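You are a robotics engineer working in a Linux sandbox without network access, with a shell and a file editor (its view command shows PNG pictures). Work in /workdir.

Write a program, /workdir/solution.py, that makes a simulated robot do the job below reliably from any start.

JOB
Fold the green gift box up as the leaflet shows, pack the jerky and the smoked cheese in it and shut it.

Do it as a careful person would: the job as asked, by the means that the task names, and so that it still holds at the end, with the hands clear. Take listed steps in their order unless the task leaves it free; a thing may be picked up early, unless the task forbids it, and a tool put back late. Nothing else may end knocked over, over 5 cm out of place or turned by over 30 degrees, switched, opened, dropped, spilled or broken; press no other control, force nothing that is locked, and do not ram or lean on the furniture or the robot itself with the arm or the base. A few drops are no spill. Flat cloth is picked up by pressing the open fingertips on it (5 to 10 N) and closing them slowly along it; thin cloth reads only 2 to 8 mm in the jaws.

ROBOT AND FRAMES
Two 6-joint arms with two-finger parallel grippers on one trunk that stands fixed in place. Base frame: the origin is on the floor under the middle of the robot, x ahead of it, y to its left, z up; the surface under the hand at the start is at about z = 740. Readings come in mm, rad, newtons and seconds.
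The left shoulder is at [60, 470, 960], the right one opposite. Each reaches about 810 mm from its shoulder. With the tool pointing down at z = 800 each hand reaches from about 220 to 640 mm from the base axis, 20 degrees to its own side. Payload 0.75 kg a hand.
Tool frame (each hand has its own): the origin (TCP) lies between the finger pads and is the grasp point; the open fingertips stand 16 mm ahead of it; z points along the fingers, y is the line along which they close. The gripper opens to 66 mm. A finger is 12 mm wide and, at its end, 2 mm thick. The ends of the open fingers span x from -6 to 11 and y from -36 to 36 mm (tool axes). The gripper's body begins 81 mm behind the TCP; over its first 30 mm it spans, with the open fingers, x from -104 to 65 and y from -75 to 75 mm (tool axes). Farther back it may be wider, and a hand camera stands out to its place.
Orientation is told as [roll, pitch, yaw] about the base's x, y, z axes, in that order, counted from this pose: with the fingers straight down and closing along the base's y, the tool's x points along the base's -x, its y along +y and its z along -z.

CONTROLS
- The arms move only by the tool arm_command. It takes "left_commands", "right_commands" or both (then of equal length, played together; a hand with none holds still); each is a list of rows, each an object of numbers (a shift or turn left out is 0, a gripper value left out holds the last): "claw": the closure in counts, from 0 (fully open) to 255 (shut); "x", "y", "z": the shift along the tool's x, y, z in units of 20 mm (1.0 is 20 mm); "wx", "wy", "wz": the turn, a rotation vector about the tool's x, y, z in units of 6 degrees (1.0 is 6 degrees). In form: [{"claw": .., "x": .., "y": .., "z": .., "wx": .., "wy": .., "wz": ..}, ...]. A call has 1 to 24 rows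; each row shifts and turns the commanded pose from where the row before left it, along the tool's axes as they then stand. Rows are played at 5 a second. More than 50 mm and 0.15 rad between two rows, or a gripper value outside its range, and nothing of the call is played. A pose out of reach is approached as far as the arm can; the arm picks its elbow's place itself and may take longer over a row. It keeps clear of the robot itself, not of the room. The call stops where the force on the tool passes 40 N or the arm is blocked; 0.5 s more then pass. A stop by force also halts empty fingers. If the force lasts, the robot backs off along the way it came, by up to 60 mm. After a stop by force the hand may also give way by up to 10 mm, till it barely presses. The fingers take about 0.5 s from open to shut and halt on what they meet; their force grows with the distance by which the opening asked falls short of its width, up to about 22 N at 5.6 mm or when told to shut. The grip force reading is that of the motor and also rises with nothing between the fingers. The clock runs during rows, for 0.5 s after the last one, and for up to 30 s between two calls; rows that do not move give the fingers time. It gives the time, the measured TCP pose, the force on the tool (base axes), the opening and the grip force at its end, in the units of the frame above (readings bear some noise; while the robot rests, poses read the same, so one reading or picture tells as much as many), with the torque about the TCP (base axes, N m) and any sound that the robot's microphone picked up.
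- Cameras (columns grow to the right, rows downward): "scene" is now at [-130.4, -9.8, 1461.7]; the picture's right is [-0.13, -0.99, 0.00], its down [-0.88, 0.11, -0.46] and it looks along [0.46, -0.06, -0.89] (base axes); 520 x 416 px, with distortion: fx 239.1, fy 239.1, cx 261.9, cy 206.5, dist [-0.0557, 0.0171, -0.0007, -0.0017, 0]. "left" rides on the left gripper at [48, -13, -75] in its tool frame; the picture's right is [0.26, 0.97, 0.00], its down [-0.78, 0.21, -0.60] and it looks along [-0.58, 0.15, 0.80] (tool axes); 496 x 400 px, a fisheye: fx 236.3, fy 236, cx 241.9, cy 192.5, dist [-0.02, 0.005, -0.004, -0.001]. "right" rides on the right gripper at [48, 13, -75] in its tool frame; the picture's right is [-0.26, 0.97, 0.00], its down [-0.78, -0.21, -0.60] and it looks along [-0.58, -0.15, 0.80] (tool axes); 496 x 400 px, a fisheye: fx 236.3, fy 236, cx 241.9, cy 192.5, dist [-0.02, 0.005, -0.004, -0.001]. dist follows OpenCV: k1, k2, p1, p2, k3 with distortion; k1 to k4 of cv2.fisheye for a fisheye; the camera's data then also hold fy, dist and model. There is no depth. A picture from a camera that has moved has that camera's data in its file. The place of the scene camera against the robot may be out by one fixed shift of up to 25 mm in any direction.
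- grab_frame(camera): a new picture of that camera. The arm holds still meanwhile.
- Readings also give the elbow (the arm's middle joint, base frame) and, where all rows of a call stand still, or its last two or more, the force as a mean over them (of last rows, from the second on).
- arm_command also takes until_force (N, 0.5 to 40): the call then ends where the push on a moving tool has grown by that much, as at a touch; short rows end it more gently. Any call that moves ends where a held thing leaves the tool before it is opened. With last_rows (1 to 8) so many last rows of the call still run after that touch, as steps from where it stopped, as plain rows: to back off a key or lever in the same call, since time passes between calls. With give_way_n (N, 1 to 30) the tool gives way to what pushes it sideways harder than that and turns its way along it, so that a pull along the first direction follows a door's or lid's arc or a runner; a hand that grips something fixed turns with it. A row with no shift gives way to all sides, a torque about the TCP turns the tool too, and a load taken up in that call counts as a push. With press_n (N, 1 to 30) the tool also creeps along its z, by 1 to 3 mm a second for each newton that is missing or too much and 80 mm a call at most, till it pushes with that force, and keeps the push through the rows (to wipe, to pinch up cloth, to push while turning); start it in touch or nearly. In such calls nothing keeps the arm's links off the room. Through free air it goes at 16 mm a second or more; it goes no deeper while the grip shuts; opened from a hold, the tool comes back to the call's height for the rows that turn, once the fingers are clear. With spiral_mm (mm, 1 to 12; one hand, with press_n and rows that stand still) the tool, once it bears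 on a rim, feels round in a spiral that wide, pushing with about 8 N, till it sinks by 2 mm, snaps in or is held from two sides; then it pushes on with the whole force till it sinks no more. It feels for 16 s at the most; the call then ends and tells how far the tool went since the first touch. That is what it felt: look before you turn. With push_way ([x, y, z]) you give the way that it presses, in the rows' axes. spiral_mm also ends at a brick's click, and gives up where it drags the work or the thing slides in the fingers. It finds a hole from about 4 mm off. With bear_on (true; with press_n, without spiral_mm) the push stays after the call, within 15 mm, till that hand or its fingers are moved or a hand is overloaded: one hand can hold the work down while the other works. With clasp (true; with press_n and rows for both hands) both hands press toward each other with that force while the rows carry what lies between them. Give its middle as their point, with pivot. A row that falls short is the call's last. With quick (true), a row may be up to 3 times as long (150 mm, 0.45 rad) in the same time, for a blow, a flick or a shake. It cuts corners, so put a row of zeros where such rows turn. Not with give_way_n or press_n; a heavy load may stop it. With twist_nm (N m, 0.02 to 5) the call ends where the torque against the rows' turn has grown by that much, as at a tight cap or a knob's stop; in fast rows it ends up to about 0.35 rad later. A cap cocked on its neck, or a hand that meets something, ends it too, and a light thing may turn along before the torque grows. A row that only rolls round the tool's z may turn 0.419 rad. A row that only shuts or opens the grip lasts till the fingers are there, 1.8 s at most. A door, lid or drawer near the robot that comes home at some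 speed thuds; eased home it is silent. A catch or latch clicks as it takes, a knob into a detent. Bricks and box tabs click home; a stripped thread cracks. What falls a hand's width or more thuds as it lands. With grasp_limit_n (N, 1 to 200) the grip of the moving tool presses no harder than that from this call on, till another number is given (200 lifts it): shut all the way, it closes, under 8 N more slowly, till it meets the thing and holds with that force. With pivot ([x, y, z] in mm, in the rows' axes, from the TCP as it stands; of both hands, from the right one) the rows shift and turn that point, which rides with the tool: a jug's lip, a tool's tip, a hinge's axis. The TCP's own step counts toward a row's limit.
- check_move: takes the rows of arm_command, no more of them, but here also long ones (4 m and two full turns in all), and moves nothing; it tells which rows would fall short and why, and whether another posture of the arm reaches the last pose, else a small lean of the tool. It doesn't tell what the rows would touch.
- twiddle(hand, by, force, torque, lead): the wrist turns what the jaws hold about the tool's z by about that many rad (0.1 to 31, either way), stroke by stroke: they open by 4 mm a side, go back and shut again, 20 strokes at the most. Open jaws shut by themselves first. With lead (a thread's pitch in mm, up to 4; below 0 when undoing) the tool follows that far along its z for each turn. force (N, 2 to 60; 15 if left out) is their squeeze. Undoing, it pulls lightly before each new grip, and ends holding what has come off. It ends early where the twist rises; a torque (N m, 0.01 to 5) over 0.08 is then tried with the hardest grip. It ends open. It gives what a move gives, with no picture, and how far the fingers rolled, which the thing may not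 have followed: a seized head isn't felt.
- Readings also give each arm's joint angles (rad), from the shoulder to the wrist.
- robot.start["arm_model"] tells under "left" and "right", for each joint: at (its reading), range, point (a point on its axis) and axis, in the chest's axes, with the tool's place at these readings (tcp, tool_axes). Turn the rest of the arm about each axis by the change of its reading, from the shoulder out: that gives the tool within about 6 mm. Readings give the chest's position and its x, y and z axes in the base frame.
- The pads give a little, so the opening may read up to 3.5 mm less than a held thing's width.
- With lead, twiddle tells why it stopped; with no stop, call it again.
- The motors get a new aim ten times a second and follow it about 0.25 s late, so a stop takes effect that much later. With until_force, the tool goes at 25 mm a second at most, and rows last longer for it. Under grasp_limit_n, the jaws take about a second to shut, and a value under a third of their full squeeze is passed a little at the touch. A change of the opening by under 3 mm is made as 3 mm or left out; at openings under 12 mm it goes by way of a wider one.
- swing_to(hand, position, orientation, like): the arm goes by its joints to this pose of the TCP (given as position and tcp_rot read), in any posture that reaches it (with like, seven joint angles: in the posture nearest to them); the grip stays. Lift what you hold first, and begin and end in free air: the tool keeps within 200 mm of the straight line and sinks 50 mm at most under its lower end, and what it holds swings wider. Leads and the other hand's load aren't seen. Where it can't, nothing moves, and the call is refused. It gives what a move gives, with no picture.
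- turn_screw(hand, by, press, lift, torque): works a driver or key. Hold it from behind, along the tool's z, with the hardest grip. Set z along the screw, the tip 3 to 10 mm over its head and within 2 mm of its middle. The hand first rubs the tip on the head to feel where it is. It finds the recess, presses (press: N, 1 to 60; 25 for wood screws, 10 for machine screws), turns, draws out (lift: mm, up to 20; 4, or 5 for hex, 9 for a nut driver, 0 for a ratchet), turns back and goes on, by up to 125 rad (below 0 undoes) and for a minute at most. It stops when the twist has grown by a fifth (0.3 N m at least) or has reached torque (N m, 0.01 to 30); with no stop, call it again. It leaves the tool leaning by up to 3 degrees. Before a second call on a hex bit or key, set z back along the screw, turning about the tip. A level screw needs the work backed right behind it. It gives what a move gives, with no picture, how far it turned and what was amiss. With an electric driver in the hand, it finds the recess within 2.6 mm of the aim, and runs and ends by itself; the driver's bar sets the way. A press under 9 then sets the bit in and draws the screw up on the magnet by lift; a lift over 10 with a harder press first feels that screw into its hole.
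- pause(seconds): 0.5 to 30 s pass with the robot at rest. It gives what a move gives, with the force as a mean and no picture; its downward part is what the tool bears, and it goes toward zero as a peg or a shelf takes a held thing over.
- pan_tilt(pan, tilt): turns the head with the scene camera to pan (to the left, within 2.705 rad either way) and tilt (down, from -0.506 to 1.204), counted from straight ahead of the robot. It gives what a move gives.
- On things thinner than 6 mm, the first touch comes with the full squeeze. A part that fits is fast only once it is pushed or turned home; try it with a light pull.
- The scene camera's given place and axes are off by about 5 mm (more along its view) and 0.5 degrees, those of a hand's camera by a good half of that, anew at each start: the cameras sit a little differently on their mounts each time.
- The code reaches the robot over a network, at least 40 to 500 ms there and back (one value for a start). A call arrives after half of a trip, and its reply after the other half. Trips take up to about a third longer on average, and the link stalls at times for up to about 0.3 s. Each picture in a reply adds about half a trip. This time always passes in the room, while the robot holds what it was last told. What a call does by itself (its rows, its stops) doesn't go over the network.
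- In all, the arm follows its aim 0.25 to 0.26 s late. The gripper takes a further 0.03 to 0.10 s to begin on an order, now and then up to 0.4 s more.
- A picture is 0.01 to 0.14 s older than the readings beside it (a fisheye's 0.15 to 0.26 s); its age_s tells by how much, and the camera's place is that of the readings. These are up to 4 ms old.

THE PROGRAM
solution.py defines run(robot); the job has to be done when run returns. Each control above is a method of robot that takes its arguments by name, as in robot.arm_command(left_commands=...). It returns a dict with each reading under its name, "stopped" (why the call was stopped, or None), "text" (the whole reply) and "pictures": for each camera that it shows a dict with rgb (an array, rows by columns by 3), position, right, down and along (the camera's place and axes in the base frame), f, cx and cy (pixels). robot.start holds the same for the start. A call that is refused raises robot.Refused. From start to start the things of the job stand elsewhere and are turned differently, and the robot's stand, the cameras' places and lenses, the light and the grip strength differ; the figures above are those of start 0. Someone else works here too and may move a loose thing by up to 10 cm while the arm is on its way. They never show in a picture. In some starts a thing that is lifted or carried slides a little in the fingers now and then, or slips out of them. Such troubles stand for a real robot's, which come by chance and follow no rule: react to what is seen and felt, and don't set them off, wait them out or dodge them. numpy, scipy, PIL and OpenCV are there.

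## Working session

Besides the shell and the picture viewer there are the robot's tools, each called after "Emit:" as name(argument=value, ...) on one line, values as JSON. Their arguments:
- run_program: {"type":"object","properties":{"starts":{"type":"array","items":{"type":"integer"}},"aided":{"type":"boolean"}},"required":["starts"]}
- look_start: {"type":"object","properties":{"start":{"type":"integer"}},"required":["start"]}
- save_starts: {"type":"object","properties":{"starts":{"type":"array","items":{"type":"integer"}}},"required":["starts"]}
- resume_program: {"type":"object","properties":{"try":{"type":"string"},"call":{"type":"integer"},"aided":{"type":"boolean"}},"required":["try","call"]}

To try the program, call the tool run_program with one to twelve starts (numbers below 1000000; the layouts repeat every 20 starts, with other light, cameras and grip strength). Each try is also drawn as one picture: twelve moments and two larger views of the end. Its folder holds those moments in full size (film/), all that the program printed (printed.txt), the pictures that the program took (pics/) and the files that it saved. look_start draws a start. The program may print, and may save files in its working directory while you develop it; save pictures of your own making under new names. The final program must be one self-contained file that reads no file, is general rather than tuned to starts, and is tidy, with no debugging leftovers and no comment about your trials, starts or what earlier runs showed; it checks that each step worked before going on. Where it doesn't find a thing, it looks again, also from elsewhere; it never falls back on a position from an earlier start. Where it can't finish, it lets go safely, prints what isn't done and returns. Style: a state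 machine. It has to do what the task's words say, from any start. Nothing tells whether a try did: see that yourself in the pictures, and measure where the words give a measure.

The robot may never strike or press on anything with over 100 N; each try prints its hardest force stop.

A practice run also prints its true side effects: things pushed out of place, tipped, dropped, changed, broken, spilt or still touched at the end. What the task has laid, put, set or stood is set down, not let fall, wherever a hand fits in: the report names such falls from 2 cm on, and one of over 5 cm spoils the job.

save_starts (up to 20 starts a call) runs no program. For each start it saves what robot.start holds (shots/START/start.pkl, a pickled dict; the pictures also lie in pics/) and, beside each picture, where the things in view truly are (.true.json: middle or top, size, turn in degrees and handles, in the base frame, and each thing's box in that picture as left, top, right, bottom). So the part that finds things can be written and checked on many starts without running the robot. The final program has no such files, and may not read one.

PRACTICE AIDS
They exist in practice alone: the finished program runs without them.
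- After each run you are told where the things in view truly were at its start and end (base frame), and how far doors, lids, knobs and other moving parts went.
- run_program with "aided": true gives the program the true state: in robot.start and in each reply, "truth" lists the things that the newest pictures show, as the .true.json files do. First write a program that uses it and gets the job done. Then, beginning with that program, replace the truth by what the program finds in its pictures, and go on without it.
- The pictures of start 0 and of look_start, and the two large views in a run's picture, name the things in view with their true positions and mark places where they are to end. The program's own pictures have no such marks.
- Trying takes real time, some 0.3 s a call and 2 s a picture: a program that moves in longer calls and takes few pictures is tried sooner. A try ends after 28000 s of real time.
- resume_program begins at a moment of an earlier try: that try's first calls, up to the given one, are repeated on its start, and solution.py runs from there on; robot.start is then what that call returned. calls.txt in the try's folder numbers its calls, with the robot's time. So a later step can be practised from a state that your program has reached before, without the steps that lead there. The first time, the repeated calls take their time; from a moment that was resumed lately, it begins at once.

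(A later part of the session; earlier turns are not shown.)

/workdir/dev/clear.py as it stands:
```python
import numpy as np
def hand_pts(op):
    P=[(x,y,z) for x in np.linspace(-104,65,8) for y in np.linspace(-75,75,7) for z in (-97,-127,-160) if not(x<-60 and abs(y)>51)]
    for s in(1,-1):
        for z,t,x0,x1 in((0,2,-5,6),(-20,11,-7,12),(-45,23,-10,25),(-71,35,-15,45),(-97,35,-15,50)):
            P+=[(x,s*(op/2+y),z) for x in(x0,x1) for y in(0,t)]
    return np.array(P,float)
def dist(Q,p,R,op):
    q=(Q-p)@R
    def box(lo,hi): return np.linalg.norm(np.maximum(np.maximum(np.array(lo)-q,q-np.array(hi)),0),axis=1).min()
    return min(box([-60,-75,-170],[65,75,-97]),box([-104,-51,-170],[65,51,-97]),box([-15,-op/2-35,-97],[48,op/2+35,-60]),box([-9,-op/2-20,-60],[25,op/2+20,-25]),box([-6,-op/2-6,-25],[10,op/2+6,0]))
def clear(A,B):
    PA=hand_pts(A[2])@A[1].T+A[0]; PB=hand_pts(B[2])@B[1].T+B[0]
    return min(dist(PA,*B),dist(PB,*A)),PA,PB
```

Emit:
resume_program(try="039_start0", call=178, aided=true)

```text
start 0: the program ran to its end; ended at 393 s after 11 calls; force stops 0; side effects: jerky box front is still touched; jerky box inner is still touched; picture: runs/040_start0/film.png
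truly, at the start (base frame, mm): green gift box middle [338.0, 16.0, 741.0], turned 1.0 degrees; jerky middle [381.0, -315.0, 750.0], turned 174.0 degrees; green gift box inside top [338.0, 17.0, 743.0], turned 1.0 degrees; smoked cheese middle [466.0, -228.0, 751.0], turned 161.0 degrees; green gift box left side middle [224.0, 14.0, 741.0], turned to -0.0 degrees (shut 90.0, open 0.0); green gift box back wall middle [336.0, 124.0, 741.0], turned to -0.0 degrees (shut 90.0, open 0.0); green gift box left back ear middle [223.0, 122.0, 741.0], turned to 0.0 degrees (shut 90.0, open 0.0); green gift box front wall middle [339.0, -93.0, 741.0], turned to -0.0 degrees (shut 90.0, open 0.0); green gift box left front ear middle [226.0, -93.0, 741.0], turned to -0.0 degrees (shut 90.0, open 0.0); condenser middle [408.0, -513.0, 748.0], turned -90.0 degrees; green gift box wall top middle [340.0, -122.0, 741.0], turned to -0.0 degrees (shut 90.0, open 0.0); breaker points middle [333.0, -513.0, 748.0], turned -90.0 degrees; green gift box right side middle [451.0, 17.0, 741.0], turned to -0.0 degrees (shut 90.0, open 0.0); green gift box inner wall middle [340.0, -152.0, 741.0], turned to -0.0 degrees (shut 90.0, open 0.0); green gift box right back ear middle [449.0, 125.0, 741.0], turned to 0.0 degrees (shut 90.0, open 0.0); green gift box right front ear middle [452.0, -90.0, 741.0], turned to -0.0 degrees (shut 90.0, open 0.0)
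truly, at the end (base frame, mm): green gift box middle [350.0, 117.0, 742.0], turned 0.0 degrees; jerky middle [381.0, -315.0, 750.0], turned 174.0 degrees; green gift box inside top [350.0, 119.0, 743.0], turned 0.0 degrees; smoked cheese middle [466.0, -228.0, 751.0], turned 161.0 degrees; green gift box inner wall middle [350.0, 56.0, 774.0], turned to 56.0 degrees (shut 90.0, open 0.0); green gift box wall top middle [350.0, 37.0, 795.0], turned to 88.6 degrees (shut 90.0, open 0.0); green gift box front wall middle [350.0, 34.0, 768.0], turned to 88.0 degrees (shut 90.0, open 0.0); green gift box left front ear middle [293.0, 39.0, 768.0], turned to 89.5 degrees (shut 90.0, open 0.0); green gift box right front ear middle [407.0, 38.0, 768.0], turned to 89.5 degrees (shut 90.0, open 0.0); green gift box right back ear middle [407.0, 198.0, 768.0], turned to 84.8 degrees (shut 90.0, open 0.0); green gift box left back ear middle [292.0, 197.0, 768.0], turned to 85.7 degrees (shut 90.0, open 0.0); green gift box back wall middle [350.0, 225.0, 742.0], turned to -0.0 degrees (shut 90.0, open 0.0); green gift box left side middle [263.0, 117.0, 768.0], turned to 89.3 degrees (shut 90.0, open 0.0); green gift box right side middle [437.0, 117.0, 768.0], turned to 89.9 degrees (shut 90.0, open 0.0); green gift box lid middle [350.0, 328.0, 741.0], turned to 0.0 degrees (shut 90.0, open 0.0); green gift box right lid wing middle [453.0, 332.0, 742.0], turned to 0.0 degrees (shut 90.0, open 0.0)
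truly, parts that move: green gift box left side turns from 90 (shut) to 0 (open) degrees: -0 at the start, -0 to 90 on the way, 89.3 at the end; green gift box back wall turns from 90 (shut) to 0 (open) degrees: -0 at the start, -1.7 to 0.3 on the way, -0 at the end; green gift box left back ear turns from 90 (shut) to 0 (open) degrees: 0 at the start, 0 to 85.8 on the way, 85.7 at the end; green gift box front wall turns from 90 (shut) to 0 (open) degrees: -0 at the start, -0 to 89.9 on the way, 88 at the end; green gift box left front ear turns from 90 (shut) to 0 (open) degrees: -0 at the start, -0 to 89.6 on the way, 89.5 at the end; green gift box wall top turns from 90 (shut) to 0 (open) degrees: -0 at the start, -0 to 96.4 on the way, 88.6 at the end; green gift box right side turns from 90 (shut) to 0 (open) degrees: -0 at the start, -0 to 90 on the way, 89.9 at the end; green gift box inner wall turns from 90 (shut) to 0 (open) degrees: -0 at the start, -0 to 69.7 on the way, 56 at the end
clock: 380.1
left_position: [350.1, 135.4, 755.3]
left_tcp_rot: [-0.558, -0.04, -0.089]
left_ft_force: [-1.8, -0.8, 17.1]
left_mean force: [-1.04, -0.84, 16.09]
left_wrist_torque: [-0.09, 0.13, -0.05]
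left_opening: 0.0
left_grip_force: 8.5
left_joint angles: [0.663, 0.574, 0.0, 2.012, 1.175, 0.48, -0.487]
left_elbow: [228.1, 338.9, 1179.1]
right_position: [335.8, 45.2, 781.4]
right_tcp_rot: [0.026
{'stopped': None, 'clock': 380.1, 'chest position': [-0.3, -0.0, 959.9], 'chest axes': [[1.0, 0.0, 0.0002], [0.0, 1.0, 0.0001], [-0.0002, -0.0001, 1.0]], 'head pan, tilt': [-0.127, 1.087]}
every row is in reach
182 now 1    r tip[ -2.3 -71.   25.3] e[-1.3  8.3 11.3] F[-5 -8  3] o19 box[0 0 2] y0 t0 Ls=90 Rs=90 LFe=90 RFe=90 F=89 T=95 I=66
183 loose 2  r tip[  1.6 -64.2  26.5] e[ 1.6  4.8 12.5] F[ -8 -17   2] o27 box[3 4 2] y1 t0 Ls=90 Rs=90 LFe=90 RFe=90 F=88 T=94 I=56
184 squeeze 2 r tip[  1.6 -64.7  26.8] e[ 1.6  7.3 12.8] F[ 7 15 -4] o18 box[3 7 2] y1 t0 Ls=90 Rs=90 LFe=90 RFe=90 F=89 T=94 I=67
185 rock 6   r tip[  2.  -67.9  27.2] e[ 2.   6.2 12.4] F[ 7 16 -4] o18 box[3 5 4] y1 t2 Ls=90 Rs=90 LFe=90 RFe=90 F=89 T=93 I=69
186 rock 11  r tip[  2.4 -70.5  27.5] e[ 2.4  5.6 12.2] F[ 7 14 -4] o18 box[ 4  4 11] y1 t7 Ls=90 Rs=90 LFe=90 RFe=90 F=89 T=92 I=69
187 back 2   r tip[  4.8 -72.1  28.7] e[ 4.8  5.9 14.7] F[ -6 -15   4] o18 box[7 0 2] y0 t0 Ls=90 Rs=90 LFe=90 RFe=90 F=89 T=92 I=70
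MARK back 187
188 open 1   r tip[  5.2 -63.9  28. ] e[ 5.2  4.1 14. ] F[ -7 -17   4] o30 box[8 3 2] y0 t0 Ls=89 Rs=90 LFe=90 RFe=90 F=88 T=89 I=56
```

```bash
cd /workdir; ls; ls runs | tail -20; cat dev/resume.txt
```

```text
dev
fit004.pkl
m_left.png
m_scene_a.png
m_scene_b.png
mosaic.png
pics
runs
shots
solution.py
start0
v.png
022_start0
023_start0
024_start0
025_start0
026_start0
027_start0
027_start5
028_start0
029_start0
030_start0
031_start0
032_start0
033_start0
034_start0
035_start0
036_start0
037_start0
038_start0
039_start0
040_start0
039_start0 178
```

```bash
cd /workdir; cat dev/lib0.py dev/lib1.py
```

```text
import numpy as np, os, sys, json, pickle
from scipy.spatial.transform import Rotation as Rot
R0=np.diag([-1.,1,-1])
def pose(r,h):
    return np.array(r[h+'_position'],float), Rot.from_euler('xyz',r[h+'_tcp_rot']).as_matrix()@R0
def ori(r,p,y): return Rot.from_euler('xyz',[r,p,y],degrees=True).as_matrix()@R0
def rows_to(p0,R0_,p1,R1,step=40,astep=0.13):
    rv=Rot.from_matrix(R0_.T@R1).as_rotvec()
    n=int(max(1,np.ceil(np.linalg.norm(p1-p0)/step),np.ceil(np.linalg.norm(rv)/astep)))
    rows=[];R=R0_.copy()
    for i in range(n):
        d=R.T@(p1-p0)/n/20; w=np.degrees(rv/n)/6
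        rows.append(dict(x=d[0],y=d[1],z=d[2],wx=w[0],wy=w[1],wz=w[2]))
        R=R@Rot.from_rotvec(rv/n).as_matrix()
    return [{k:float(v) for k,v in r.items()} for r in rows]
IDX=[0,1,3,4,5,6]
class Kin:
    def __init__(s,m):
        s.at=np.array(m['at'])[IDX]; s.pt=np.array(m['point'])[IDX]+[0,0,960]; s.ax=np.array(m['axis'])[IDX]
        s.ax/=np.linalg.norm(s.ax,axis=1)[:,None]
        s.rng=np.array(m['range'])[IDX]; s.p=np.array(m['tcp'])+[0,0,960]
        U,_,V=np.linalg.svd(np.array(m['tool_axes']).T); s.R=U@V
    def fk(s,q,jac=False):
        R=np.eye(3);t=np.zeros(3);A=[];P=[]
        for a,p,d in zip(s.ax,s.pt,q-s.at):
            A.append(R@a);P.append(R@p+t)
            K=np.array([[0,-a[2],a[1]],[a[2],0,-a[0]],[-a[1],a[0],0]])
            Q=np.eye(3)+np.sin(d)*K+(1-np.cos(d))*K@K
            t=t+R@(p-Q@p);R=R@Q
        p=R@s.p+t;R=R@s.R
        if not jac: return p,R
        A=np.array(A);P=np.array(P)
        return p,R,np.vstack([np.cross(A,p-P).T,A.T]),P
    def ik(s,p,R,q,it=60):
        q=np.array(q,float);W=np.array([1,1,1,200,200,200.])
        for i in range(it):
            p0,R0_,J,_=s.fk(q,True)
            e=np.r_[p-p0,Rot.from_matrix(R@R0_.T).as_rotvec()]*W
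            if np.linalg.norm(e)<0.01:break
            J=J*W[:,None]
            d=np.linalg.solve(J.T@J+np.eye(6)*(4+np.linalg.norm(e)*10),J.T@e)
            q=np.clip(q+d/max(1,np.abs(d).max()/0.3),s.rng[:,0],s.rng[:,1])
        return q,np.linalg.norm(e)
from lib0 import *
from clear import clear
from scipy.spatial.transform import Slerp
np.set_printoptions(precision=1,suppress=True,linewidth=200)
KP=np.array([43,265,227,78,37,10.4])
FRIC=np.array([4,11.5,9,2,2,4])*1e-3
SHORT={'left side':'Ls','right side':'Rs','left front ear':'LFe','right front ear':'RFe','left back ear':'LBe','right back ear':'RBe','front wall':'F','wall top':'T','inner wall':'I','back wall':'B','lid':'Lid','left lid wing':'Lw','right lid wing':'Rw','lid flap':'Fl'}
def unit(v): v=np.array(v,float); return v/np.linalg.norm(v)
def frame(z,y):
    z=unit(z); y=np.array(y,float); y=unit(y-z*(y@z)); return np.stack([np.cross(y,z),y,z],1)
class Arm:
    def __init__(s,name,r,model,cal):
        s.name=name; s.k=Kin(model); s.dq=cal[:6]; s.shift=cal[12:15]
        s.read(r); s.cmd=pose(r,name); s.qd=s.q.copy(); s.dir=np.zeros(6); s.bias=np.array([0,-5.5,0,0,0,0])*1e-3; s.claw=0; s.push=np.zeros(3)
    def read(s,r):
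        s.q=np.array(r[s.name+'_joint angles'])[IDX]; s.q=s.k.ik(*pose(r,s.name),s.q)[0]
        s.open=r[s.name+'_opening']; s.F=np.array(r.get(s.name+'_mean force',r[s.name+'_ft_force']))
    def tip(s,q=None):
        p,R=s.k.fk((s.q if q is None else q)+s.dq); return p+s.shift+16*R[:,2],R
    def goal(s): return s.tip(s.qd)
    def row(s,p,R,push=None,claw=None):
        if push is not None: s.push=np.array(push,float)
        q,e=s.k.ik(p-16*R[:,2]-s.shift,R,s.qd+s.dq); q=q-s.dq
        if e>8: raise RuntimeError(f'UNREACH {s.name} {p} {e}')
        d=q-s.qd; s.qd=q
        if not getattr(s,'frozen',False): s.dir=np.clip(s.dir+d/0.0015,-1,1)
        return s.row_q(claw)
    def sag(s,p,R,J,P):
        g=np.cross(J[3:].T,p-100*R[:,2]-P)[:,2]/100
        e=g*[0,2.61,3.0,6.74,2.32,0]+s.dir*(np.array([4.6,.2,6.2,2.1,1.8,5.2])+np.abs(g)*[0,2.54,.51,0,0,0])
        e[1]+=2.6*np.cross(J[3:,1],P[2]-P[1])[2]/100
        return e*1e-3
    def row_q(s,claw=None):
        p,R,J,P=s.k.fk(s.qd,True); Jt=(J[:3]+np.cross(J[3:].T,16*R[:,2]).T)/1000
        p1,R1=s.k.fk(s.qd+s.sag(p,R,J,P)+Jt.T@s.push/KP); p0,R0_=s.cmd
        d=R0_.T@(p1-p0); w=Rot.from_matrix(R0_.T@R1).as_rotvec(); k=max(1,np.linalg.norm(d)/49,np.linalg.norm(w)/0.148); d=d/k; w=w/k
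        s.cmd=(p0+R0_@d,R0_@Rot.from_rotvec(w).as_matrix()); d=d/20; w=np.degrees(w)/6
        if claw is not None: s.claw=claw
        return dict(x=float(d[0]),y=float(d[1]),z=float(d[2]),wx=float(w[0]),wy=float(w[1]),wz=float(w[2]),claw=float(s.claw))
def line(a,b,step,astep=0.1):
    rv=Rot.from_matrix(a[1].T@b[1]).as_rotvec()
    n=int(max(1,np.ceil(np.linalg.norm(b[0]-a[0])/step),np.ceil(np.linalg.norm(rv)/astep)))
    return [(a[0]+(b[0]-a[0])*t,a[1]@Rot.from_rotvec(rv*t).as_matrix()) for t in np.arange(1,n+1)/n]
class Bot:
    def __init__(s,robot,cal=None):
        s.robot=robot; r=robot.start; s.n=0; s.T={}; s.pics=[]
        if 'arm_model' in r and r['clock']==0:
            s.arms={h:Arm(h,r,r['arm_model'][h],cal[h]) for h in('left','right')}; s.truth(r)
            b=s.T['green gift box']; s.setbox(b['centre'],b['yaw'])
        else:
            src=open('/workdir/dev/resume.txt').read().split()
            st=pickle.load(open(f'/workdir/runs/{src[0]}/state_{src[1]}.pkl','rb')); s.__dict__.update(st)
        s.L=s.arms['left']; s.R=s.arms['right']
    def mark(s,tag):
        pickle.dump({k:v for k,v in s.__dict__.items() if k not in('robot','pics')},open(f'state_{s.n}.pkl','wb')); print('MARK',tag,s.n)
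    def setbox(s,c,yaw): s.c=np.array([c[0],c[1],740.]); s.Rb=Rot.from_euler('z',yaw,degrees=True).as_matrix()
    def rebox(s): b=s.T['green gift box']; s.setbox(b['centre'],b['yaw'])
    def W(s,p,R): return s.c+s.Rb@np.array(p,float), s.Rb@R
    def B(s,p): return s.Rb.T@(p-s.c)
    def truth(s,r):
        for t in r.get('truth',[]): s.T[t['name']]=t
        s.seen=[t['name'] for t in r.get('truth',[])]
    def call(s,f,**kw):
        r=getattr(s.robot,f)(**kw); s.n+=1; s.truth(r)
        if 'left_position' in r:
            for a in s.arms.values(): a.read(r)
            s.last=r
        return r
    def play(s,paths,wait=1,**kw):
        n=max(len(p) for p in paths.values()); i=0; again=0
        while i<n:
            m=min(20,n-i); use=list(s.arms.values()) if again else list(paths)
            rows={a.name+'_commands':[] for a in use}; worst=99; low=99; undo=[]
            for j in range(i,i+m):
                for a in use: rows[a.name+'_commands'].append(a.row(*paths[a][j]) if a in paths and j<len(paths[a]) else a.row_q())
                undo.append([(a.qd.copy(),a.dir.copy()) for a in use])
                c,PA,PB=clear(*[(*a.goal(),66*(1-a.claw/255)) for a in s.arms.values()]); worst=min(worst,c); low=min(low,PA[:144,2].min()-740,PB[:144,2].min()-740)
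            if worst<12 or low<10: print(f'CLEAR call {s.n+1} hands {worst:.0f} table {low:.0f}')
            if i+m==n:
                for a in use: rows[a.name+'_commands']+=[a.row_q() for _ in range(wait)]
            r=s.call('arm_command',**rows,**kw)
            if r['stopped']:
                print('STOP',r['stopped'][:90])
                for a in s.arms.values(): a.cmd=pose(r,a.name)
                if 'left the tool' in r['stopped'] and again<6:
                    k=min(m,int(r['stopped'].split('row ')[1].split()[0]))-1; again+=1; i+=k
                    for a,(q,d) in zip(use,undo[k]): a.qd,a.dir=q,d
                    continue
                for a in s.arms.values(): a.qd=a.q.copy(); a.dir*=0; a.push=np.zeros(3); a.frozen=False
                break
            i+=m
        return r
    def go(s,a,pts,step=30,claw=None,wait=1,**kw):
        cur=a.goal(); P=[]
        f0=a.push
        for p,R,*f in pts:
            nx=s.W(p,R); Q=line(cur,nx,step); cur=nx
            f1=s.Rb@np.array(f[0],float) if f else np.zeros(3)
            Q+=[Q[-1]]*int(max(0,np.ceil(np.linalg.norm(f1-f0)/2.5)-len(Q)))
            P+=[(p,R,f0+(f1-f0)*(i+1)/len(Q)) for i,(p,R) in enumerate(Q)]; f0=f1
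        if claw is not None: a.claw=claw
        return s.play({a:P},wait,**kw)
    def trim(s,a,n=1):
        for i in range(n):
            s.call('pause',seconds=0.5)
            e=a.qd-a.q; a.bias+=e
            r=s.call('arm_command',**{a.name+'_commands':[a.row_q(),{},{}]})
    def home(s,a):
        p,R=a.k.fk(a.q); p=p+[0,0,12]
        r=s.call('swing_to',hand=a.name,position=p.tolist(),orientation=Rot.from_matrix(R@R0).as_euler('xyz').tolist())
        a.cmd=(p,R); a.qd=a.q.copy(); a.push=np.zeros(3); a.frozen=False
    def look(s,cam):
        r=s.call('grab_frame',camera=cam); return r['pictures'][cam]
    def show(s,tag,*arms,qe=False):
        t=f'{s.n:3d} {tag:8s}'
        for a in arms: t+=f' {a.name[0]} tip{s.B(a.tip()[0])} e{s.Rb.T@(a.tip()[0]-a.goal()[0])} F{(s.Rb.T@a.F).round().astype(int)} o{a.open:.0f}'+(f' qe{((a.k.ik(*a.cmd,a.q)[0]-a.q)*1000).round().astype(int)}' if qe else '')
        b=s.T['green gift box']; t+=f" box{s.B(np.array(b['centre'])).round().astype(int)} y{b['yaw']:.0f} t{b['tilt']:.0f} "
        t+=' '.join(f"{v}={s.T[k]['now']:.0f}"+('' if k in s.seen else '?') for k,v in ((('green gift box '+k),v) for k,v in SHORT.items()) if k in s.T and abs(s.T[k]['now'])>1.5 and (v in getattr(s,'watch',v)))
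        snd=[l for l in s.last['text'].split('\n') if 'sound' in l or 'click' in l]
        print(t,*snd)
```

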